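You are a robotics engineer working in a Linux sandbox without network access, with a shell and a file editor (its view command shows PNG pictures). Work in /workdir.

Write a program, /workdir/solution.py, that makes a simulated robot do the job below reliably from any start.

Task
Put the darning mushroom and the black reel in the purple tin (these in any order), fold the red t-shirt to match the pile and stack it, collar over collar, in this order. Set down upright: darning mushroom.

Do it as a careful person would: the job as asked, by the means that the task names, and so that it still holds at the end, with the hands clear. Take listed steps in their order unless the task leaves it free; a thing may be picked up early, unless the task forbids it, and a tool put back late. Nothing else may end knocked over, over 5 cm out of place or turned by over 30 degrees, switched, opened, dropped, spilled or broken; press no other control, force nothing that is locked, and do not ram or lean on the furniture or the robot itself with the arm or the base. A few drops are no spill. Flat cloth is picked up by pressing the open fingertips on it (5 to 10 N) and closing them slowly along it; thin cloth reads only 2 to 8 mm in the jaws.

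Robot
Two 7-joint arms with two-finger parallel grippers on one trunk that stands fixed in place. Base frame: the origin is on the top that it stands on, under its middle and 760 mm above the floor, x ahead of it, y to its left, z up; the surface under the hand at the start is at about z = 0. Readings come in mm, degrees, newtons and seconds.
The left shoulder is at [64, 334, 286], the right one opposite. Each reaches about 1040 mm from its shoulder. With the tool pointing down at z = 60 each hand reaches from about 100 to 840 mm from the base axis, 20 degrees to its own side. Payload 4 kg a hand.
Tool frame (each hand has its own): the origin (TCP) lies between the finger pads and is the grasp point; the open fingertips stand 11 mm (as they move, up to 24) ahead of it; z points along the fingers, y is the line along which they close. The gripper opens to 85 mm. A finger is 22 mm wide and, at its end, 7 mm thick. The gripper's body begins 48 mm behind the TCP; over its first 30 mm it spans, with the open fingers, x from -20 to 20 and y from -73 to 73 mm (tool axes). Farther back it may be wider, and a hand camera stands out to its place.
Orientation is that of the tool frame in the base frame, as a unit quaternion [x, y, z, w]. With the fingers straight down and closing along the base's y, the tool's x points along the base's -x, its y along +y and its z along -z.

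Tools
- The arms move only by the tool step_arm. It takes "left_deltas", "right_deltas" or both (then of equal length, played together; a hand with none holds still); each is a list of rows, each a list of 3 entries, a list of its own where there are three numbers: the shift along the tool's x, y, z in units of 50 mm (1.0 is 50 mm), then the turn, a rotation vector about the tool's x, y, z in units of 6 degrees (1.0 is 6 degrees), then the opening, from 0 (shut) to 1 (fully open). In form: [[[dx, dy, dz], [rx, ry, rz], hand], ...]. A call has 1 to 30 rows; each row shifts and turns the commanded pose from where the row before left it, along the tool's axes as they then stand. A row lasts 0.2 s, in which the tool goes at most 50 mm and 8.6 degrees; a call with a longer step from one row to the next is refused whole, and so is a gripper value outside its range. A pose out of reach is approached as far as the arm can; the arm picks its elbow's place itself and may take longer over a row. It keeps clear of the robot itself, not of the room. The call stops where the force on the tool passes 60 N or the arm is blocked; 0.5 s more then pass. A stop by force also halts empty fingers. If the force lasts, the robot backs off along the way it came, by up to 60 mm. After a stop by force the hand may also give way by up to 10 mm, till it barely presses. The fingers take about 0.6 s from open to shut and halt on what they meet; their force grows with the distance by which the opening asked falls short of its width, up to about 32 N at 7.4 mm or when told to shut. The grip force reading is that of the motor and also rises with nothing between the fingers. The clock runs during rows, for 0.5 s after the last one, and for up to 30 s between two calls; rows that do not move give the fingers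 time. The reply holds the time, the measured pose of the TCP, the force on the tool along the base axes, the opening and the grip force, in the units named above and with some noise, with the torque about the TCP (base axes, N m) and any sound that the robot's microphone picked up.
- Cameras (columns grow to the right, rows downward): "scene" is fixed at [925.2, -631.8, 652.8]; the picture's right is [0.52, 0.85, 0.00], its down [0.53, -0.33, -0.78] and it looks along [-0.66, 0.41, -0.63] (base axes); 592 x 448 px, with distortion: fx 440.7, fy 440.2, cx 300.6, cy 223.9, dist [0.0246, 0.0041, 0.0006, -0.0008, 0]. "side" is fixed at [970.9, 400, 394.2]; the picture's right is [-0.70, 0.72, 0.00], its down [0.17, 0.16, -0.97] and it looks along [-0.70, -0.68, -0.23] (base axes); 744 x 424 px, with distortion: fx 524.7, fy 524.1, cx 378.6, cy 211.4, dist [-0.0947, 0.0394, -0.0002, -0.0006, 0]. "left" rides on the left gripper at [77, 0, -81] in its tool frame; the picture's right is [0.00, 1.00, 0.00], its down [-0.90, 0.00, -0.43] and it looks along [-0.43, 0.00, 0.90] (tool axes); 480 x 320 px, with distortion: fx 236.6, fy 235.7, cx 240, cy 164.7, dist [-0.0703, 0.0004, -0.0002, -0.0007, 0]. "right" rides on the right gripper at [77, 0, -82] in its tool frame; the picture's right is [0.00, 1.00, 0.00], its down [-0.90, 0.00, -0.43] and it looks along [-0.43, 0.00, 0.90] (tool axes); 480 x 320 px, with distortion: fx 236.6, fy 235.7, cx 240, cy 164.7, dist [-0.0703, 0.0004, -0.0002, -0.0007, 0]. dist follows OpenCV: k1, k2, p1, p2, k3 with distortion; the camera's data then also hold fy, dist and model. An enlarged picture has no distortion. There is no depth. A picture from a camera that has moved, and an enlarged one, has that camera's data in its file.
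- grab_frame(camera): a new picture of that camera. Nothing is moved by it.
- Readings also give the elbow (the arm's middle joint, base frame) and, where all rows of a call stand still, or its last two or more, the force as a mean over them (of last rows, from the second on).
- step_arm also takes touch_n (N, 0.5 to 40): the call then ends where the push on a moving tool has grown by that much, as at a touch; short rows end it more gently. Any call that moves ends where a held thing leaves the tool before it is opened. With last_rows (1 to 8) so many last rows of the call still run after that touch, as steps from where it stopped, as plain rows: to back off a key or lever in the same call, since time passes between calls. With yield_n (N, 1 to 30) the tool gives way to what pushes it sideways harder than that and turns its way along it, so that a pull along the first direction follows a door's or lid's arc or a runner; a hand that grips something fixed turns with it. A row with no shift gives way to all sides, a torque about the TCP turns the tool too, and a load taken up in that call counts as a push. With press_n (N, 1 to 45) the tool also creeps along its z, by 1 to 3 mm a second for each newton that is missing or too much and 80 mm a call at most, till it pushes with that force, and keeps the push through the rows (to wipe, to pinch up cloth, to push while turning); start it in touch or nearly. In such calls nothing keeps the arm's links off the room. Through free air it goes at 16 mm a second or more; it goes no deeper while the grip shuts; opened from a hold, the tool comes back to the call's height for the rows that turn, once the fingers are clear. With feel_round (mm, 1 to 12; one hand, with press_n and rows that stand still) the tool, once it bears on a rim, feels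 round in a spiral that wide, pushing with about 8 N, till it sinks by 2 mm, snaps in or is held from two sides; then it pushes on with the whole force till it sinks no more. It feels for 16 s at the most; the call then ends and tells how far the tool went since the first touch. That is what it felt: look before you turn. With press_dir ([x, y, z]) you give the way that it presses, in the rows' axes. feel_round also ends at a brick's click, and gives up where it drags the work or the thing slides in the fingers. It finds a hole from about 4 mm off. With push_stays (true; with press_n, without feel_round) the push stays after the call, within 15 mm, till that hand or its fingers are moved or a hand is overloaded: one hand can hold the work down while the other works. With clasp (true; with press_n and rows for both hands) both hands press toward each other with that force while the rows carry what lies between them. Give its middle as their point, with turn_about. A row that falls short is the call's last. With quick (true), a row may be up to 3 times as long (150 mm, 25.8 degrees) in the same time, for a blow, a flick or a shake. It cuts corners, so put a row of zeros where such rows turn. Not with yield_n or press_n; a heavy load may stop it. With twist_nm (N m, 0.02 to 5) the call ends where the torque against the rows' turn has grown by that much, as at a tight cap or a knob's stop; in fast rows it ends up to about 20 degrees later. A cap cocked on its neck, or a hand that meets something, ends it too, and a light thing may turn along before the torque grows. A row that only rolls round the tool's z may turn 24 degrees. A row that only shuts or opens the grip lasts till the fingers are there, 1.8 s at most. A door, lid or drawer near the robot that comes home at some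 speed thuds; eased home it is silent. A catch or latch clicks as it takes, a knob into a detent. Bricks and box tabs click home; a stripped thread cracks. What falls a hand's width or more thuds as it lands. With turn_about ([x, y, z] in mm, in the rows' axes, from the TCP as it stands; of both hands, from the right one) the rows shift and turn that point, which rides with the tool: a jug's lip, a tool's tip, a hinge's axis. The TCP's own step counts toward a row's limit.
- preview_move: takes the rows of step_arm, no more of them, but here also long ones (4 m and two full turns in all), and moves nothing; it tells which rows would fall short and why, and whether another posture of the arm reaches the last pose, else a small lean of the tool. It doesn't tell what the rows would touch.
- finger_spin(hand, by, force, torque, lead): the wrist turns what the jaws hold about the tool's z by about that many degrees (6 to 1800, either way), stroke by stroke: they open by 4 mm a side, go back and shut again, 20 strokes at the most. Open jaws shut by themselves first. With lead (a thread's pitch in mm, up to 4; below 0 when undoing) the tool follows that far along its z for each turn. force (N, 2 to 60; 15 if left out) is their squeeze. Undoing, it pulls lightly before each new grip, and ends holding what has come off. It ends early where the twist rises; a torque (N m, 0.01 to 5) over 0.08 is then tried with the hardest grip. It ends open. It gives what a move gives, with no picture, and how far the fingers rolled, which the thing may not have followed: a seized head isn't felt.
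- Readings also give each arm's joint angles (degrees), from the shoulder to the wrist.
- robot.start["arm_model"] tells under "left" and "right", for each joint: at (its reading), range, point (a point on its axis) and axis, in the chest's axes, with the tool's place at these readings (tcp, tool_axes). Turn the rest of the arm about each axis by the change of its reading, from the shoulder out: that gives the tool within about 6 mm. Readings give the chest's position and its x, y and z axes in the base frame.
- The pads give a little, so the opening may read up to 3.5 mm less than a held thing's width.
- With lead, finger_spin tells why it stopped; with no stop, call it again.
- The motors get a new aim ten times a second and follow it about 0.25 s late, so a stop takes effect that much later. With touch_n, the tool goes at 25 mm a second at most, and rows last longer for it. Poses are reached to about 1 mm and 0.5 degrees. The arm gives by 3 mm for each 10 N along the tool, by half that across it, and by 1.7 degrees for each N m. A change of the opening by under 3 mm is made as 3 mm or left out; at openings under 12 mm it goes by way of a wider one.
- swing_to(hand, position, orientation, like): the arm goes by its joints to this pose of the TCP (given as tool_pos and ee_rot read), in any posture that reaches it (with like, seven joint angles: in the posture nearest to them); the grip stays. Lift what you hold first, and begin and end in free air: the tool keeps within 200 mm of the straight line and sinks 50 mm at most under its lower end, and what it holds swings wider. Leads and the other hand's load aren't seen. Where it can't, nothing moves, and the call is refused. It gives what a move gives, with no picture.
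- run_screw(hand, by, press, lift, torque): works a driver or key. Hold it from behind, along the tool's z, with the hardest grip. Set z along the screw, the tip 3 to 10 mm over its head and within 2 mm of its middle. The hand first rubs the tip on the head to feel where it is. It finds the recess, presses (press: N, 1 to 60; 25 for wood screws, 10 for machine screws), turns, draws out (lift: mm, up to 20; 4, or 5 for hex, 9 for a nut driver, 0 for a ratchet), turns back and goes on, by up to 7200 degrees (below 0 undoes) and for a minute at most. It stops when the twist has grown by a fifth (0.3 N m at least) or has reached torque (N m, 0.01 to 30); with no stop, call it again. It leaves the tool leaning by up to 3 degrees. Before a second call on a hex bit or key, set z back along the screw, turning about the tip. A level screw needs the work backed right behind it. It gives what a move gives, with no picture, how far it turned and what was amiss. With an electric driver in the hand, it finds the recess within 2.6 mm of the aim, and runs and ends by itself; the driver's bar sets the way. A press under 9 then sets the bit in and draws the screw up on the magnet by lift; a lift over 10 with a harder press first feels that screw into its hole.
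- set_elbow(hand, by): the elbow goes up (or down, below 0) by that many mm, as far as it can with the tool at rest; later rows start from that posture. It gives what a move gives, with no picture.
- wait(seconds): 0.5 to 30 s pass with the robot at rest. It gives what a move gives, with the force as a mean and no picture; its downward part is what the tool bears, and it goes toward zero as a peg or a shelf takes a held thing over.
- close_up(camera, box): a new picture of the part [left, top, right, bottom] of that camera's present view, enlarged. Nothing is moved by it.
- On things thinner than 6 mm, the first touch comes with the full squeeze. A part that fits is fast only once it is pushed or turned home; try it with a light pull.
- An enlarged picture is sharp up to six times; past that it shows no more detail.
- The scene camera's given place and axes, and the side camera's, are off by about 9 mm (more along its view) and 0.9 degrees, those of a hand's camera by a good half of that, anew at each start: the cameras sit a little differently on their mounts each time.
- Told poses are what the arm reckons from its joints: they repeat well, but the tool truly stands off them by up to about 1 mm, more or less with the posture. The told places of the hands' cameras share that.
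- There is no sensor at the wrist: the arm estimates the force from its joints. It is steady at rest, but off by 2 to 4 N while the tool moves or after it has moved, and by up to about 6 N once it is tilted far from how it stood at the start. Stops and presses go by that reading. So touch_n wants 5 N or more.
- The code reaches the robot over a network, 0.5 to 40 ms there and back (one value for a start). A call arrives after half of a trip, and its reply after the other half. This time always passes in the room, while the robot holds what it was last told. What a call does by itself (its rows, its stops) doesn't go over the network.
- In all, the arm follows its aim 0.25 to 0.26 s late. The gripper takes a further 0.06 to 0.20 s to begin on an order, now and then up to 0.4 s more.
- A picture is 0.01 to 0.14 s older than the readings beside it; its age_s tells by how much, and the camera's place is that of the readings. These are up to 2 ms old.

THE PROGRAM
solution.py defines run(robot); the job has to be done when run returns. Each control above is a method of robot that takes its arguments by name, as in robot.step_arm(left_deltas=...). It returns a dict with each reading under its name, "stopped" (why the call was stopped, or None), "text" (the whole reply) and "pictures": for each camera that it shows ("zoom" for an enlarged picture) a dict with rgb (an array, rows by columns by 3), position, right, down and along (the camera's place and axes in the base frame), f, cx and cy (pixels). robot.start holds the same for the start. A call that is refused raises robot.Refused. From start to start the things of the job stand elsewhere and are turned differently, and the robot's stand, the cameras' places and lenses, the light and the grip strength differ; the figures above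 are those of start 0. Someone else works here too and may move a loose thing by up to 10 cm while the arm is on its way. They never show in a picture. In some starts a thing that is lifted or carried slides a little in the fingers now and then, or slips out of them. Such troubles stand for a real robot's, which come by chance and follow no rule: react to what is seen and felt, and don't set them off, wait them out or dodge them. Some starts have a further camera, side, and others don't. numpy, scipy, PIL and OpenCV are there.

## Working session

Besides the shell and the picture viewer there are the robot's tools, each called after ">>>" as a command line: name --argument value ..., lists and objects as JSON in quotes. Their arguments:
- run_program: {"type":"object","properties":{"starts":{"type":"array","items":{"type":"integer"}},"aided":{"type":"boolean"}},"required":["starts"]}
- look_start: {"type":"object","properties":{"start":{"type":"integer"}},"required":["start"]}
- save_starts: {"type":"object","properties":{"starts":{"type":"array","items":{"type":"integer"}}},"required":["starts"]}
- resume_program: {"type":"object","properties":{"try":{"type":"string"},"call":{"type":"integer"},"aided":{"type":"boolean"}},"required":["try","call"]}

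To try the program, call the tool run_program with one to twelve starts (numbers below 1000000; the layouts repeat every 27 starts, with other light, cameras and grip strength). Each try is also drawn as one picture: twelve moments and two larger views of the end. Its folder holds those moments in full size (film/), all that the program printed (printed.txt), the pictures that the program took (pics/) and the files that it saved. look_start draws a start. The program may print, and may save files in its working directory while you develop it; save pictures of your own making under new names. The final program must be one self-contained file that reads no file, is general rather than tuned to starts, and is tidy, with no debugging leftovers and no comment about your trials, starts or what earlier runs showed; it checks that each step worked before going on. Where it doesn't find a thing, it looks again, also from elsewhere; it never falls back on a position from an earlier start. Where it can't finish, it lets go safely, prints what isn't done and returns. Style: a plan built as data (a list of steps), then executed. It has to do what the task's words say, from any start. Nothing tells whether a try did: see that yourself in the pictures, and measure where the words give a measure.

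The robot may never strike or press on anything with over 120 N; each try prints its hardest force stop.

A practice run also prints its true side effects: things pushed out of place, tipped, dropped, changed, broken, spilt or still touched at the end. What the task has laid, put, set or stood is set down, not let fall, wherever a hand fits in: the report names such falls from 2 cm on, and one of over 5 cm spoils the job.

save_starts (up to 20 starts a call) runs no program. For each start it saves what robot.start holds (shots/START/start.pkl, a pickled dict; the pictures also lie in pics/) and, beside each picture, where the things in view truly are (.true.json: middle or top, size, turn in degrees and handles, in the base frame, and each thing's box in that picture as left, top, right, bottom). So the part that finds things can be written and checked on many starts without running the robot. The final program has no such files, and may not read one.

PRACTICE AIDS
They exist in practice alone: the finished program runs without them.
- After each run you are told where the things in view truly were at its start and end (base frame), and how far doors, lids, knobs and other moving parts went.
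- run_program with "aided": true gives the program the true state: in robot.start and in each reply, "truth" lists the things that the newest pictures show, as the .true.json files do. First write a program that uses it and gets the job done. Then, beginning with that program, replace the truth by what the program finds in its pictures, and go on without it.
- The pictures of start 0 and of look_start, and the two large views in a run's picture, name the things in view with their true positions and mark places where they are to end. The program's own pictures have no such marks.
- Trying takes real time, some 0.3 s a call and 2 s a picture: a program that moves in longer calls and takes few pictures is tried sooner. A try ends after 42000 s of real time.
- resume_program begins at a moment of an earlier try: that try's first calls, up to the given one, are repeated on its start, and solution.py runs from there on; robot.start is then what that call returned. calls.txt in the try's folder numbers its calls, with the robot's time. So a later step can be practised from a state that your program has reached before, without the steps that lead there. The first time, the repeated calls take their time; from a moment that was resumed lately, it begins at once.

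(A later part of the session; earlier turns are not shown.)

View /workdir/view/a.png

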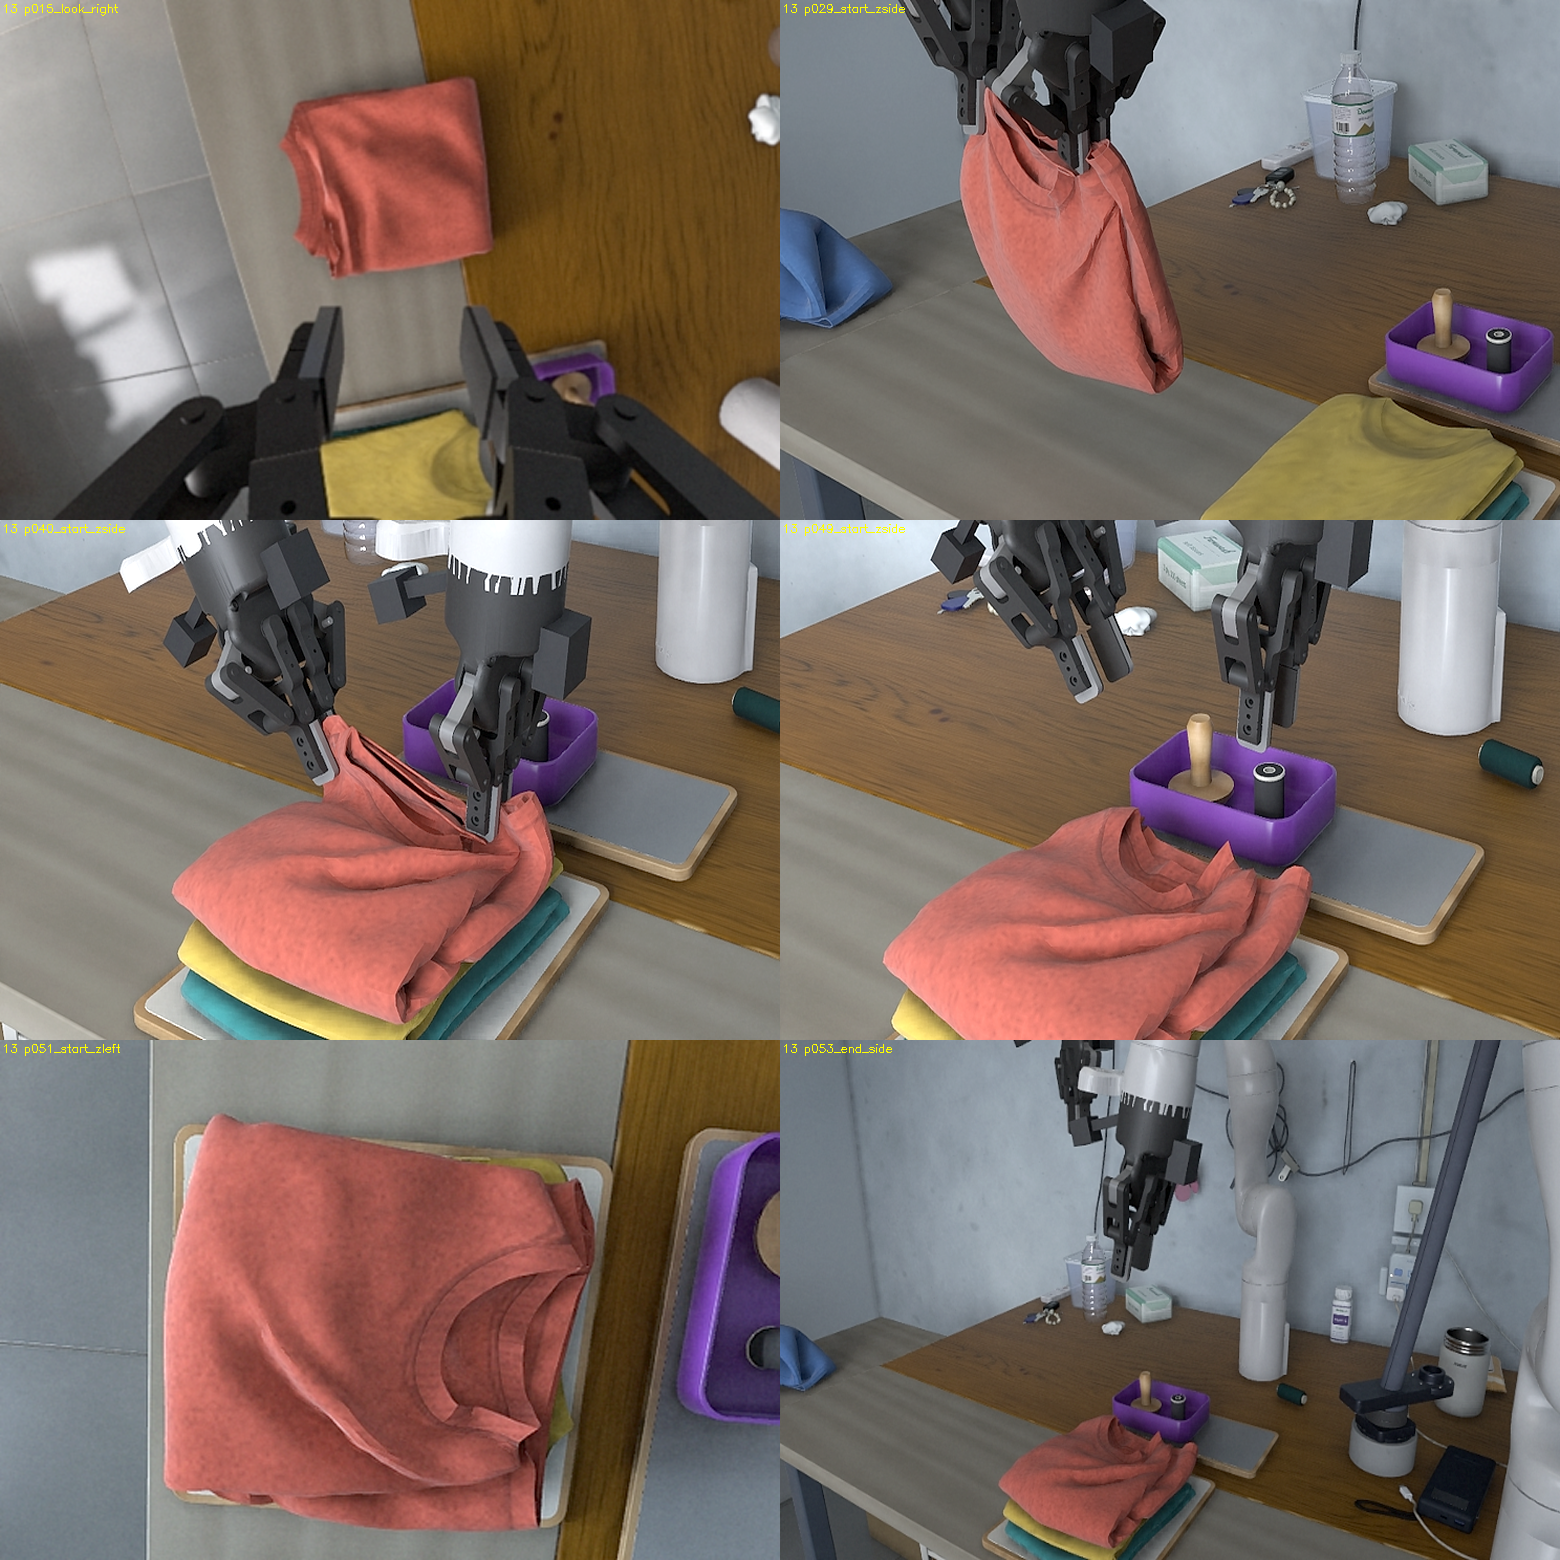

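```bash
cd /workdir; cat /tmp/e1.py; cat /tmp/h2.py /tmp/h3.py; cat dev/r0.py dev/r1.py dev/res.py; ls runs | tail -20; ls runs/020*/ runs/021*/ | grep -i scene
```

```text
exec(open('/tmp/ed1.py').read().split('\nsub(')[0].split('\ncut(')[0]) if False else None
def sub(f,a,b):
    p='/workdir/src/'+f+'.py'; s=open(p).read(); assert s.count(a)==1,(f,a,s.count(a)); open(p,'w').write(s.replace(a,b))
def cut(f,a,z,new):
    p='/workdir/src/'+f+'.py'; s=open(p).read(); assert s.count(a)==1,(f,a,s.count(a)); i=s.index(a); j=s.index(z,i) if z else len(s); open(p,'w').write(s[:i]+new+s[j:])
import sys; sys.path.insert(0,'/workdir/dev')
from t_place import *
def setup2(i,run='014'):
    st=pickle.load(open(f'/workdir/shots/{i}/start.pkl','rb')); pl=S.Planner(st); r=f'/workdir/runs/{run}_start{i}'
    N=pickle.load(open(r+'/desk.note','rb')); d=S.Desk.__new__(S.Desk); d.eyes=types.SimpleNamespace(planner=pl,arms=None); d.pile=S.Frame(*N['pile']); d.pile_size=N['size']
    d.sheet=S.Sheet(N['corner']+800,800,4.); d.clearances=N['clear'].astype('f4'); d.places=N['places']; pl.heights=d.heights; return d,S.ClothHands(d.eyes)
if __name__=='__main__':
  d,H=setup2(int(sys.argv[1])); P=S.Placer.__new__(S.Placer); P.desk,P.hands,P.planner=d,H,H.planner
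  ys=np.arange(-330,121,30); print('          ',*['%5d'%y for y in ys])
  for a in range(-60,61,15):
    for x in map(int,sys.argv[2].split(',')):
        row=[]
        for y in ys:
            fr=S.Frame(d.pile.at(x-404,y-280),S.toward(S.heading(d.pile.axis)+a)); sc=P.side_cost(fr)
            if sc>4: row.append('    .'); continue
            m=H.choose([S.hem_move(fr,(0,0),440)],40); s=H.choose([S.stack_move(fr,(433,433),212,440,d)],40)
            row.append('%2s/%-2s'%tuple('--' if k is None else round(k.cost) for k in (m,s)))
        if any('/' in r for r in row): print('a%4d x%4d'%(a,x),*row)
import sys; sys.path.insert(0,'/tmp'); from h2 import *
for i in map(int,sys.argv[1:]):
    d,H=setup2(i); t=time.time(); P=S.Placer(d,H); print('start',i,'cpu',round(time.time()-t),'least',round(P.least_cost,1))
    a0=S.heading(d.pile.axis); I=lambda v:np.rint(v).astype(int).tolist(); D=lambda p:I(d.pile.local(p)+[404,280]); A=lambda v:I(S.wrap(S.heading(v)-a0))
    c=lambda m:m and round(m.cost,1)
    for r in sorted(P.relays,key=lambda r:P.rankings[r][0][0])[:4]:
        k,fr=P.rankings[r][0]; res=r.result(fr)
        print('  ',' '.join(f'{n[0]}{s:+d}' for n,s in r.pair),'f%+d'%r.face,'rank %.1f'%k,'shirt',D(res.origin),A(res.axis),*(('quick %.1f'%P.folding_cost(res),'side %.1f'%P.side_cost(res),c(H.choose([S.hem_move(res,[(0,73),(0,-73)],440)],99)),c(H.choose([S.stack_move(res,[(433,73),(433,-73)],212,440,d)],99))) if r.finishes else ()))

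def shots(*points):
    snap(*HANDS)
    for cam in ("scene", "side"): far(cam, *points)

def perform(self, move, cloth):
    arms = self.arms
    for index, (hs, poses) in enumerate(move.pinches):
        if index: arms.carry([hovering(hs, poses)])
        self.pinch({h: move.holds[h] for h in hs}, poses, cloth)
    mid = lambda: np.mean([arms.pose[h][:3] for h in HANDS], 0)
    tipshot(*HANDS)
    arms.carry(move.path[:1]); tipshot(*HANDS); shots(mid() - [0, 0, 100], 190); snap("scene")
    arms.carry(move.path[1:3]); shots(mid() - [0, 0, 90], 190)
    arms.carry(move.path[3:]); tipshot(*HANDS); shots(mid(), 170)
    self.let_go(move.holds, move.stroke); shots(mid() - [0, 0, 60], 170)
def experiment(robot):
    job = restore(robot); sh = job.shirt; desk = sh.desk
    cloth = sh.look(8); top = sh.folded(cloth, 430)[1]
    sh.handle([hem_move(sh.frame, sh.hem_edges(cloth), top)], cloth, 36)
    ClothHands.perform = perform
    sh.expected = corners_of(Frame(sh.frame.at(330), sh.frame.axis), 230, 200)
    sh.put_on_pile(sh.look(12), 1)
    cloth = sh.look(PILE_TOP + 10); log("RESULT", ints(cloth.extent(desk.pile)))
    sh.eyes.close_up(sh.hand, sh.view, at_level(corners_of(desk.pile, 280, 250), PILE_TOP))
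_run = experiment


def restore(robot):
    robot.start = dict(robot.start, pictures={})
    job = Job(robot); eyes = job.eyes
    eyes.gains = {c: np.array(g) for c, g in {'left': [1.0692296118890026, 1.0, 0.9693279832235289], 'right': [0.9901182989778433, 1.0, 1.0085276713012283], 'scene': [0.9983795911074159, 1.0, 0.9871224847580589], 'side': [1.0871312510155886, 1.0, 0.9305432949737811]}.items()}
    eyes.fixed = [c for c in ("scene", "side") if c in eyes.gains]
    robot.start["pictures"] = dict.fromkeys(eyes.gains)
    eyes.offsets = {h: np.array(o) for h, o in {'left': [5.445673710920126, -0.03812918168339889, -4.494467764414826], 'right': [-2.9930566794359486, -4.390679668623717, -3.10329294025218]}.items()}
    for hand in HANDS:
        view, pose = eyes.view(hand), job.arms.now(hand)
        eyes.mounts[hand] = (view.position - pose[:3]) @ axes_of(pose), view.axes @ axes_of(pose)
    import zlib, base64
    desk = Desk.__new__(Desk); desk.eyes = eyes
    desk.pile, desk.pile_size = Frame(np.array([448.85858154296875, -0.7116546630859375]), np.array([0.6853646768851785, 0.7282000135114493])), np.array([222.86184692382812, 187.22288513183594])
    desk.sheet = Sheet(np.array([-159.82632774492083, -1186.7602678367853]) + 800, 800, 8.0)
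    desk.clearances = 2.0 * np.frombuffer(zlib.decompress(base64.b64decode("eJzVnfdbFMnzxx8fRERFQRAVlKgkyWBCjIeKWVE5s3jen/Ux55xAFAUVEHNAESRHEREFAyKiD9+q6u6ZntnZ3Vm4Rb/743nL7mu7q7reVdU1//ufM14Hj5w4fe5idm5e/u2iew8eP3vxqqKqrrHl7buOzs/dvT/7XdxGj/Oe6B8YGj4jLikhJnJ68NTJE7w83F2H/ert/vTh3ZvG2spXpU8e3L2Tfz3n0rlTxw7tc8r3tPfaf+jYybMXr1y9fvN2UQnnqG1obiWO7z9+Dfv/AnIAFuT8pZxrN28V3r2vcLwRHP3DXEeO8fSZNCVoWkR0fHJ89B8LcvAoLkhuXsGd4vuPnpaWMY629x85x3C3UWO9JJCIaUF/JMi+Q8dOncMFgY318MlzlePTlx7O4eHp7es3NXh6ZExCUtyM8NBA/4k+nn8WyL79Bw4ePn76/OWrtCCPn70sr6yp5xzfwNCJY9z4CZOmBIaGRcUmJsZGhYUE+PmOHzvabfgfA7L/4KHDR44e5SCFsCClZa9r6pskDhfO4R8QDDtLY+sjXPr/EJADh44cO37i5MlTZy5cyb1xq+jeI1iQqtrGFoljxMgxxDE1eFp4VExCssZp9fd9/9rV0dbSUPO67Pnj+8W3b17Lvnj25NGDQ4qx7+DhoydOnj5z9uy58xezwURgZz3HBWlubf/QpXCMRkP3nxoUGhYZHZ80UwfS86VTArl1I/fKhTMnjhwYyhXZf/DIsZOnz56/cPHipctXcq7n37n74Enpq0pcEHC8MsdEP8YRlzhT9r6wtRDk/dvm+uqKl88e3SviIMcOH9w/ZBwHDh09fvLMuYuXrmRn51zNvXY9H0zk6YvyqromXJCv3/tUjslTkGNGbELy7KQ45n3J2I1Bzp0+efzIoSEioW116uz5i1dycq9du5534+bNAgnkIyzIr36VIzBkegRyzJyFTkt4X8MVyb588fyZU8ePHhqS7cW31YVL2Vev5d28mV9w6/btO2TrFdX1zW/fd37p6UPHq+GIi4tPSGQmIryvJcj13KtXLp0/exq21xCQ7D90hLbV5ezc6zcLgKGwqLj4bokOxGWEu4cn5wiPip4xY0Z0TGws7qwpk3yE9/32+WN7a1NdVfmLpw9LCm8V5N+4fjX7Mm4vIBkKjlNncFvBcty6U4QM9+8/ePhIBwILMt6XcURGRISHh0dERkVxEM8xI7n3/aCCFBcV3i64mZebc/niuTNOJ9mHZn4KttWVq9du5N8uLC5BhsePnzx99sxoRfAkDJs+bVpoaOi06WHhkRSgeI8DUx+GC4Lel5+H9+/fKykuvJWfdy3nCpCcOOpUi9934PCxE2QetK2K7t5/iAzPn5e+eAkvvY3QmR4SGhwUFBgYGBQcMi1MCVBc+n/iud7e2lyPx8jTJ48fP3pw727hbdxeQHL6xNGDTjQT4Dh5+twFMA/cVrAcj548A4ayslflFRUV5Vqv5Q7RCWyuoMCpU6b4+/tPmRoQFKI9RbpoQarKy16+KH0OMA/vlxTdKUCSC2dPHT/ivCMeOdDMc0AO3iosBj349PnLsvKK168rq6qrq6uq5HOE4l48Dqf4TZo0ceLESZP9pwaGaM919Fk1la9fV5S/Kit78fzpowclxUByLefyhbNONJP9h46eAA4083yUUQ8fPystK39dVV1TU1tXX19fV1ernOy/hAOeNHmSr4+Pt7e3j+9EvymBkqriPqu2tqamuqoSYF6WPn384B6RZF86f+aks8xk38GjqM5B1aKZ34Vt9fxFWUVlTW19Q0NjU3Nzc1NTYwOLtb6ipmIho88EH28vz3HjxnmOJ2+sUVVgIo2NjQ0N9XW1NVWV5WWlz4Ck6HZ+Xm42monR5gLpMNiFOngE/RVyFNwpQvN4/vLV66qa+sbmlpY3rW/fvm1tfdPS3ERL0k1BCgbxXl5enmPHjB492oPFXfKKgNN6A68WeFdjQ11NVcWrF0BSUnT7Jho8bC7tkqD8QelwZHAcaCBnL1zOuQYcxSUPHoF5lL+urq1vamlta3vX/v79+/b2d21v37C8g5BVYzw8PMaMGunm5uZOJ72/Joj/0P4OXm1tb1vfNDfV1zKS+3cLb928lnPpPCyJ8uPvYwxHj4J0ODEoDjCQk2fOX8omDjTzUpCD1XWoa9s7Oj587Ozs/PjhQ0f7u9aWtxjIc6E70t3dfaSbq4vLcIy9xoPmVWXVt89d8BZ4U8f79ndv3zQ1AElZ6dNH98FM8nKvyNpkP4R3R5n8OX3mzKBA9OkrMHPgaITleP+hs+vT5y9fvnz+9KnrY0d7m5R6cHF1HeHq6jJs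GEbD7h5eEyZLodb3bnwLvAl+A3xbM5E8f/IQN9c1WS1SWIQMKH8uXBjcglimr2pYHu5j1+ev3d09PT3fuuGbdX543yYlg4YNA4ph/b8wL8RAlOD314/enm58fYXfoOsjvA19cflL2Fy4JFcvnz99/DAaCRzDEE6cQQaSP1cGA2KUvgLzwHwi6Nrvvb0/+vp6e+Gb0VcS6bmfANAPFD9//FRAuByBJYH/3Iuv7z093V8+IUkTHvOlsCSFuLdILpJqwHDiPDKQ/MkdDIhR+qrpDeVFv37r7fuF3xi/8Pdv9JXeKmvS3z8MWdStFUBLMgpIcKF+Amtf349e9jY65ymmVwU8bCseTqCEQ/lzYxAcVtJX7fR1wUHhHqIt1Me/UrtiJfjCHcaNPYAU4jggcaVNxzh/wtu6lMhLzkSIaBvCCZJwIH9uDQJkv5X0VZf4usNdXdGo+/vZV+pQ/NYI8Lxu8G9uTDD6BwYF+E+agCTgzFxdOCe+TY6F1dwQcpw9j9F2HpNwhUVF/wWIPn3FOUa4kZsd7sK+UldnF2Xiwf+6w1k4Cv5x1Bh2IFIACSRwSo5yx/MFOV0s1EmhsHY6hUGMwjF8m0u4e4MAAVu3kr5iP/vI0XTwuY2gr/Tt65ev31gmfpTH2HHjxsI/jvUk4csDyEkTIG4Z64EnPnCOVPWiPqfCOVA1QDjBJdwgQMjWDdNXv9jPDt/Ta5zHaPpKfeCHvoMDoEz8uPHe3uMhThnvDRz+IoD08fX1gf+MMRhwKgreMssF4TZyULQN4QSTcAPn4LZumL6ieB22zQQf2C70lQClDzBEJn6ir++ECRN8fSf5+dNCYADp5T1hki+D8vbmORXDvCNFE8Rx995DUA0k4f4DEIP0lSvld+Hnhl+b3CqaPHpdF5GJ9/ObPHmyn98UbhqwmcaM9QT1yLbZRK4YjTPBKBtyuWp48uwFk3ADB5Ft3SJ9RXlq0Br+3K2OGE6uCPwVz8QHBEydOjVgquKs3NxG8tw2Gj7T8MNFXK9YO4GcIdlApzCqhlcVJOEGDqK1db0096Q8dSB3q6PdmSsCwxGZ+BBQ7YIDA0i+ivSuQMyqaJSW7LY0HBBtV5GEcwIIJUu88RsFhQQHsL3jMZq9PDhhcDCpds6BB/owpW4C77PQvrLbusjkTzHjwGgbJZwzQCh9xfLtofir+4LJj2MvkIT0L8EB5HQFBxzjv/olEls5bcFx7yHnaGxGCecUkFFK4QBIAvwnT/RlrohE+mT/gCCGB85WcPzo/aEh8bOe0xYcDx5zjpZWlHBOAGEnxQRBEgwmPZlcEU+bBASTcaDTHSs4vitVUkbCM3ZGIAoHhNuvq7lq6OwcEAMTysYg/OxWSaaFBAVMJVckElnMyMnpuguOz1oS61UGI45OkHADwNivCGUD99stlzupvBYOKMGYVgxkqcXQIMnpjhAcnVoS61UGiQPDbd5N0dPjOIdSJwSRqT3ZQQR2qQVoUfAMjwwPm46J3lBK9oZqna7g6NCSeFurMlzTcijdFH2OYsh1QhSZUqzV0Py2/aNui1AlJCoqElPv+AqTONDp9guOdxqSsWA9RlWGgry8fA3HmzbxPgc5tHVCFJkCpAL21hvt14FQhNV0omOwGDJjRqSWA5wuaGHG8VZ+K4b57iwXoY3j8zHNUSJzQLhNmb9hjnHo64QkMtHawUgqa6S2GSU4pGphVGx8XFxcTJSe40dvT8+3r8TRIpOg8CLrsVBWEGDpOb6wXKwjGJi50NUJUWTi3yalqzQy8cYZXr9ljRrxMVHh04IDNBzfuzFXQhyatzKJiP/DV63WpUDx0dNSLQe5F8c4eCFEqhOCyCwqLMYlkZwha2XiFXXWOoMc00P0HEDx8QNxaH4ELtqZ9UjZh1uco0zPAVGRI/uKCggX9HXCe/dKSmi52TGrNJdRj4PSzEQcgVN4MKw43Y737e1trcAh/Qi9fX0/JethC0L5ICVQtOAYOdo8B6bjeAFBWyd89PDhg/tK4INfR3Q5qO1lgkNkfRRn9ba1taW5oa5a/RG+fuvpwWyYYj0NtCCYoRMclbruFlx7Bzh4AcGyTvj06ZPHjySSdv4JEojC4cXzcIKjpampsb62+rW6nF1wTHd3S9ZTV80WpEjhqK6z4PAyy7Hv4JHjvBBiUSd88aL0OdLIn4FKUQWROUjCKxyNdVgGef1KXc4PHzu7KPkrrKf6NeXjiyUO6dcStmgW5MBhTF1czlEKIZo64asyoHn+lK06OxdRKSogERoOylULDixMlZe9UCLZtvb29x2Yjlesp7L85XOskGg41P3LuynMbiw09PO8EGJZJ8QiGX6bFywpxCIVVIocJEzLwTJvjKMSf4XSZ0IjNbe0tr5twwKJYj3A8eThveJiLYfqUVg3hcmN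hQbCUhcsQtDXCbHiV1FeVoZBcGv7h0/0Ia5YVkevFT4taKqfhgNzoZzjJexLsLEnvEbU2NTU3IIlq2ZhPcDx6H6xJKQsfTycu6Y3FhmIEiFY1gnrahAFjndR+cRoHhsd4EAMC8EstczBstP85wZPcV+p2tXW1dU3YBGxXlgPctyVhZTlqQuRkNkFwY1Fkl8phOjrhFjwe80CLpYUwp5Yb1+/gJAwrKSjwNBwYL2gkv3c90qKeR21HDYrrHRtLa4xtx7B8Ux/5kpxUGCIKZD9tCDZuTcK1AjBsk6IKCIE5t0BeLCDibBmE4xnJY5mheNuUeEdXtl+Ce4DbK+ykqyOrOfxQ1scSmRqGgQXJP827FQ1QtDWCQGlsZ4tiDB1qg+CIhHNJsNlDl5Te4R1zoIC1mvw5Bk4dPCGr16RHyTreQB2biGkLLRCuCkQIc8LKDxUIgRdnfAdehm+IMLU0WeFqV0zGM/KHFjlvMtagKj7A87YJ0/hfCotZScTWk9JsZGQ0qu3KFMgarqaB+wsQtDUCank2dryRvheYeoQaUkgIDBUDjznHiotQHDOFkPU8+Ah0jxBBvg3+KciYyGl1dNRMWY4NOlqLqFYhCDVCbHkCUcD/ne2IIqpR1pdESCRWoDyKQ69W4I0D5ChBBfrjhUhNVzOcERGx5sB0WV5K5lFY4Sg1gmp5NnZ0c6VzjCe3JpC8YlVG3mlaQG6CaYCMEhzFxkK79y+ZVVIaTniEgcAwl0sRQhKnRBLnl9hf4kIiC/IVOy2jjD2WkCibwECrZZPNHeAoaAg34aQkjmwzdMMiEEqTli0qBNSyZOK/YrS4b43LIo1KFueI0Bi0QJ0HYQn0uTn37yRl5dvQ0jpOGabAdGXphqUaErUCankScV+KZIbzxeEmvgNTnYg0bYAEcnVq9gzfP36NV4BsSakxmo55prgsCxNvXknoileJ2QlT9pfciTnTwsSG2UQaxGJrgUISW5ez82+kp2TkyNzGAkpasZROVIHAcIs2pNalrCUw/aXtm8c7yPER0daRr9Iom8BQpJbN/Nysy9duqLhMBJSoi2dcywcFAhZNDaRUSmH7S+5bzwwBB1jYuwMvR5hJJoWIE6CPaWwJnIlx1hI8T8vOJYMHsSX6h9jPfj+GqbvG09MTojVKURG8lnbAkTHI8YrQGLJYSGk1LZ04lg66K2Fa8xQaH+xHiwvpd8aPmhWUnyMAUmP3ALESHjklZ+nrUgZCinlzzOO5YMAYcZO3mPyxAl8f4muOP5BMfFJs+Yak/yQW4DoUOHSA0i0FSlDIaX+eeJYaQbElvvljbz+fH+JPkX5g+bNmWlE8ktuAUISIQYxGr5jV0jpONaY4MAEo7UDUW7k5aVC3jnKP2jmnHkLjEmGKS1AnITrRSSxrORYCCn1zxPHevsgIsFoEKIojbwT/bG+xkqFrJdX+qDFRiRurq7DRQsQkSgJE9uCUBFS6p9PQ46NdjmkBKMuaBSNvGQmUwJFqZB1V0sf9JcByZhR7u68BYiRKDkVpn3tCyn1zxPHZvsccoJRCuOVRl6qqkM0EsRLhazfXfqgZQYkYE4erAWIk3RqSEwIKfXPr1i9LmPzFnsGYpFgZMJK28jLwxFWKqQbCBHyBxmQsC4g9VD5+llDYkJI6Ti22zUQgwRjOS05a2ninmQ8y5Yod0JmxEofZEECjsEXAgJv9VCRMo9IYkJISRwbNv29fZedjWWcYCSnKD5D6bAMnh6p3NKJTUiapXyQniQIfJwf2JOv6op/aElMCCkNx7adWbY3lpUEY21dfSNf9V615xVAxL2p+MRkOD/EB2lJIqaHBgcGoD3Jh4qWxISQ0nLs3mtvYxkmGBubmjHbLI5bFSQmjm6yJSbNnJ2SqnyQlmRGRNi00BC0J+VQGa4nMSGkUuYvkjj++dfOglhJMLa+BYwPynGrgiQkJSXPnDVr9tyU+QuXpC1nH6QliY2OiggPA3tSDhV3Nz2JCSGl47AJYj3B2I4YXdJxy4w9KjZx1uw5c1NS5qUuWIQHLvsgmWRWckJcTPSMqKhI9VDR1bCAxISQgsAkXeKwC2Itwdj16TM1jarX7DlISur8BQsWLlry17L0lWvWZeAHSSSpc2cnJyXEx8XGqq5YV1XEKpYhh5+eY9ValcMmiM0EY/c31jQqXbPHSRSz5y1cvGTJX2lLl69YtXZ9xmb8IIUkbfHC1JQ5s2YmJyUmKq544gQLkjdN9oUUBlgSh00QGwnGbz29vaJpVLpmH588J3VR2rJly9NXrFy9dsPGzC3b4YMUkuVpSxbNT02ZO2f2LOVQmaqvWHei1LIvpCgwydy6g3PYArGZYOz7+Us0jcrX7GfOnb946YqVq1avgeXYlLl1+66svf8KkjUr05f+tWjhgvmp81Kk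Q8Wi9g4hpH0hRQGWymELxGaCEVNzatOoctzOSlmwZNnKtevWb8jYCNtqx649e+FDiGRzxvo1q9KXpS1ZshhgxKFi0dXxnaSWfSGFHFu279rzr8MgugSji4vrCKVpVD1u4VMAJGPT5szMLcr+JZItmzeuX7t6RfqyZUvTFFds2WfDpJZ9IaXjsAViO8E4wm2ku9I0Kh+3aemr1m38e+s2WI4sse7//pO1c/uWTNxeq1auBBjmipMSDEgoGLYvpBjHXjMgdhKMo8cgho+v7rglmbNpy45du3ZLH/Pv3qxdO7b+vSlj/bq1a9fwQ2UuHCoWJCysty+kdBw2QOwlGMd6eo3nTaO64xa9yc49/0ifgq89u3dsg0XZmJEhHyp6Ei617AspHccAQESCcbwPYUwNCNYftyAPVG+ivnB7bd3yd2amcMULDUh4P4F9IaXjGBAISzD6Tpzk549qcJrFcauxQnl77d65Y/s2dqisXL7UksRTdHjYF1I6joGD+E4GURuIGOFR0XH64zbLgAMXZU/W7l14qGTAoWJA4i16buwLKR3HgLcW9yWAERkVE5eoO26z9hqD4LIoh4oBiS/vkjUhpPSfMFBjl7LUIKNQfhgdt8bLshtcMRwqepLggCmib9mEkNL/VesgNt2vXDeAU2oOyg+jY8p4UbJ2GZFgxyOf/WBCSJkH2W/QM64ciGolh4W8Cxb9ZZoDSPZYkkRHhotpHCNcTQgp0yB0afGsYYJRqq0JEQIRVvoqI/dumiROzEcBxejubl9ImQXhHJh4sAwaRbVT6FsW85rnMCRhE2tIMXp42BdSJkEkDiyB6cJ4bepEAdlgmkNPMj+FzRAKIsWIF/vsCilzIDoObUlSnwOSQCAyMcehJ5lHU52YYqSLfSwRbkNImQIx5lBKYD3arJwWxCSHTJKetih1DnquCFKMdLGPJ8KtCykzIDY5RFLOwthBhWRu22XzBDEmWQ0g81NmJ3PFGEgX+wKD7AkQuyDKKCBrHPzCrcb9LvxrOaqQ7ZYHlV2SDWsgFF6Uygp0lLwLDg4OCeWJcLMcliDSKCCrHGqrSZCScUhfjSrESoxlnWRbZsa61enoubhijAgPmz59elh4hJIINxZSdkGkUUDWOcToS1ZIHzDIv3t3b9+yacPaVelpQjFGR8+IioyMjJoRrSTCjYWUPRDtKCDrHB6i92dGbOKAbJ29sjAURs+VxhRjYnx8XGxMTExsXLySCDfFoQfRjwKyyqGMvozBOEix9T0WwtD2a2/Wjq2Z4LmYYkyZPTM5OSkxISEhMSk5WUqEGwkQmyAGo4Csc4jRl7MwnmO2vnPnzl27s7IcoPln944tmzO4YpyfMncOJu9mzpw1e84cNRFugkMHYjAKyDqHGH1JKaAVaCJb4bVt+44djMYcDPNcTDEuWjA/NXVeyty5c1PmpabOlxLh9iMGCwPRjwKyzqHk5OaDqa9am7GZXpl/b9lCNLt27zF1qGQJxZi+7K8lixdhJnL+/AULFy1aLCfCbUg1SxAro4BscYicHESMGRvolbFx0yai2bZj524zy7I3iynGtatWLF+2NC0NaBYDQ1ra0mVSItzu39FuLONRQFY55JzcurVr6LV23XrMlwLMlq3bd2iTW8YvUoyZGzesXb1q5Yr0dKBZCgzp6ZhCVhLhdn8PzYJYHQVknYPn5Fbjl6AXfPpqpAGWTFwWKd1ofU12bd+aScm7NfwPKX9FJMIdAbExCsg6B1Nu4oeUf0v8FpvlBLANkj27dsD22rQxY8P69bS0yroqiXAHQGyMArLOQZGQsrWl3b1y1RpcFpPfhLLcW/7O3LwJaWRLM7OttCA2RwHZ4liqOhvV3yxdlr4ClsX03vgna9eOHdu3bSUa2ffZ35l6EHujgKxxpEnuXzoBlqThspi31r17sjB5RzSOn0YyyAHbo4CscVBoIQ5k5UxOpXroUkf8J8L8w2gcjg9kEDpEbIwCMubA5Zg3VwmRlChpbgotiyMnmkTjaMSmAeGHiNVRQIYcSxZBfAThtwhaRdyaNHMWLYsmxnD0qw0MRDlErI4CMuBYvHA+RqyJ8UJGCCURn5BEy6KJ+hxQwYMAkQ4Ra6OALDgWLcCqeXJiXEwUF3Zc20VFx8TFaxpSMmzkP/5bEO0hYjgKyIJjPnZkoKqLCudSm6vt8IgoXBaNMsp0wEwGAWJxiBiOApI5qIlhZlJCXAzmn3nyg+c/MHMQGSVrVcoROtVMbBwilqOAZA6qACbGx0RjrRyHuGA6imWkAgKDcVmk7AFF+Q4r+kGBaA4Ri1FAEgdr9EEMnOCCvbIT6OU7cbIfL2Wp+Rymu4YCxNo8uR7lMrem5qm0XkWGTwsNDmSDjrzoNd6H5pipraaSEnYo6zUwEOvz5NTL3BYc1AyH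86WwwwcbYD1oQN54NupIzXkOKA85MBBb8+SkOQHCX7FsGmtPDGDN5NjhT6/RogAvstBytsiJHlgHYvg4BOl5OszvpioXEFgF05u64EbgvbERbu6jWEuEchFGyd+Z1hYDB7E5T04aCoIZk8VSxhlbeGm6IvYlYt8+dqmwJhW1xChAzKu9gYPYnienjmmhs1qqAVBdBq/AUKdoP+9+orYhixy3A/rbCSDK4xBwcA7W07GAq1ZlsLeSTSB1oZti1MlFjVwWVQc1onfOmtgD4Y9DAOeLz3WAsxoWRa6T4cUDN3aj8sf3b9++9/5grXX6OpAmov8tIKzJASf8Yc9JDAVQM6XK5eiRbEov9bd//trNmh11lTkpa2iqfv3fg7B5cj5wxOGiwFlNARR7hharJbOO8J8/6MYBTmfB9tNfWhBdHtcpcbBNEDELlpypPzYCUQCVqIBgdd9lGL/c+qmzo6PjY9cn9gPI3dlSZt1ur8rgQIzdrzKd12OcF3XKBQZTABWXwB8Gxvot+n9iRyXezH/X9q69Q3ESAkSqdbD2OqeYibWTXZonN8JtFA1MhbOaBVDRsTIIXSlUBgxonAR4rekR2uoT7+f676MuK7GWPE/OZbjbSOwmZYuCUe2MGBmkr+cLdh3j9IoGydthXAMuQq4Hig47Z0RdhiDaeXI0FRrH93rTooAjjojSgVAfeHNTvX4MKD7KQlOhxfzqgGp0ZkFka9fOkyNn6sIGKo8Xjlh+Hg0fQdiCY1F0agxPUqlmzjLeA6qamgaRrF07Tw6vJGDD8nAU7mO9fNivPC3MAqS5vqZKr4/xBBJdDNSNMeDyr2kQxdpv6+bJdX2GI44WxVVZFNpeliDVFbqMBc4gl/pKogfcWeAACDcSdsVCnif3ofPzF9aFy+aOc0ccFGIVRM0hjaTx3qzTh4YcDrDXw1GQM+zSC6VR1LFdHZTFpnSjCzlinMGN2yvAcpStNqvnwgaue8jR88Ar8mZBDvBrSHnyBWwc2/Xu/Qd6VILiiMX2MhgurMuzstEW7lo942wQfjEMC7rKsGkc28UqJJiSp0sKLFnHtpfluGdN5lsMG9EoTOdZ+/+kJaEWRnVIAY7tqmtoEo8T+SZsXmwv/aOOqsrlWkSPGP+ieYau86xdAVFv5YreDRzbhdf12JVDvMjzgyW0+faiB825yiPR5eqQGMgz5CDsnrQyIp+N7XpVUVmDj9xhi4K/8i91e03wpgfNyUPq1Xodu8Gkn585FFtLXMwVDy2gsV24KPwhSO/JETObp+3l6eU5dhQ9aE4F0VZQ5WeEDpmxMzM5xjvn+NguvGTMLEX8yt3q9gLHOhqf/PdTArE6bGLo3K8wk1PqY/SwG4UspZItyrv38vZCz4pP5Pj1gz1oDh/kYGPYxJAdiNwHH5EebIj9QWQpzOZ5qVpsL/Ss7Bkp3eC02Nhqm8MmhihEEQYvPWqy4DZ/mB5dmq5jW19sLzZYq58Nj+x49wadls1hE0MUNMok/OGf2ENHlvKEXWPXbC/yrDjZhC7bwYI01FSW2xs2MRRhvEoiHsd6JYc/cJINFmANNsr2ouFzOGtGDI+sq6qwO2xiKISVbPF88PXlbGW07yNyxBh8Nb2RHxvW3f2Vzf7BIZgmhk0MgdTVeGEcRX76rGIpbPgG2TzfXuqAxi56+hnNMDI1bMLpyQeL7XXiFH9MLlsUbAt8IW0vMTKzQ5kqZWrYhNPTQRbbC23+NHPENAG7hD0Nh20vdYjpu7a21haaWGZ22ISTE3QGi6JYCtk8ez6RcqSIsbI4Ra4RxLoDwyacmzI1WBRmKefYlHj+xCjaXvKgX3y0Z22NwdAM63eknJvEtmopzOYh+CpQt5c0epketvra1NQ+6Y6UE8sKVizl8FF+OrKnqrHHX8nDsOnxt+am9ql3pJxZ6LG2KIfYsy3Yc+7Y9tKMJ39VVmZ2ap+9O1JOBeGnI3vyoNhe8sD4UvNT++zdkXIuCD3/5Ti7T8K2l3aEvwNT+0zdfnUiCDpisnm+veSHKjg0tc/srVGngYjnpbIHW6qPuXB0ap+TOUyA8NiebS/+4JEBTO0zf2vUeSDK9qJHwRg+R8rxYRO/BURsL7x7ZfwcKceHTfweEOUudY6150g5PGzi94DId0WtPEfK0WETvwVE5rD2HClHh038DhDt3V2T48/tDZv4DSBq3i7PgfHn9oZN/AYQSw4z48/tDZsYehC69Kq7gzyAqX2/HUTc6XN0/Lm9YRNDDSIuvTo8/tzesImhBiEDuTiA8efOFlIOguw7xC+9Ojz+3NlCykEQau3gl14dG3/ubCHlIAhvtsmj4Zl/lJByEERpf8LA5I8SUgMFKb7/hwkpx0C0LYJlf5KQcgxE37T5Bwkpx0As22j/GCE1QBBp6NkfIqQc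AzGc3vZnCCmHQKwOBvwDhNR/A/IHCCn96/8ADTi9BA==")), "i1").reshape(201, 201)
    job.arms.planner.heights = desk.heights
    shirt = job.shirt = Shirt.__new__(Shirt)
    shirt.eyes, shirt.desk, shirt.hands = eyes, desk, ClothHands(eyes)
    shirt.frame = Frame(np.array([416.0, -506.0]), toward(39.0))
    shirt.expected = corners_of(Frame(shirt.frame.at(440 - 440.0 / 2), shirt.frame.axis), 440.0, 200)
    return job
def tipshot(*hands, r=55):
    for h in hands:
        if MOCK: continue
        arms, eyes = DEV["job"].arms, DEV["job"].eyes
        mount, lens = eyes.mounts[h]; local = lens @ -mount
        c = np.array([240 + 236.6 * local[0] / local[2], 164.7 + 235.7 * local[1] / local[2]])
        top = min(c[1] - r * 1.2, 320 - 2 * r)
        DEV["spy"].close_up(h, [int(c[0] - 1.5 * r), int(top), int(c[0] + 1.5 * r), int(top + 2 * r)])
def far(cam, point, r=70):
    if MOCK or cam not in DEV["job"].eyes.fixed: return
    eyes = DEV["job"].eyes
    if cam not in DEV: DEV[cam] = eyes.view(cam)
    eyes.close_up(cam, DEV[cam], np.array(point) + r * np.r_[np.eye(3), -np.eye(3)])
015_start7
015_start8
016_start1
016_start10
016_start11
016_start13
016_start14
016_start17
016_start18
016_start19
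016_start21
016_start22
016_start23
016_start9
017_start0
018_start14
019_start13
020_start13
021_start13
022_start13
p021_start_scene.pkl
p022_start_zscene.pkl
p027_start_zscene.pkl
p033_start_zscene.pkl
p035_letgo_scene.pkl
p042_start_zscene.pkl
p064_start_zscene.pkl
p068_start_zscene.pkl
p074_start_zscene.pkl
p076_letgo_scene.pkl
p083_start_zscene.pkl
p087_end_scene.pkl
p013_letgo_scene.pkl
p036_start_scene.pkl
p037_start_zscene.pkl
p040_end_scene.pkl
```

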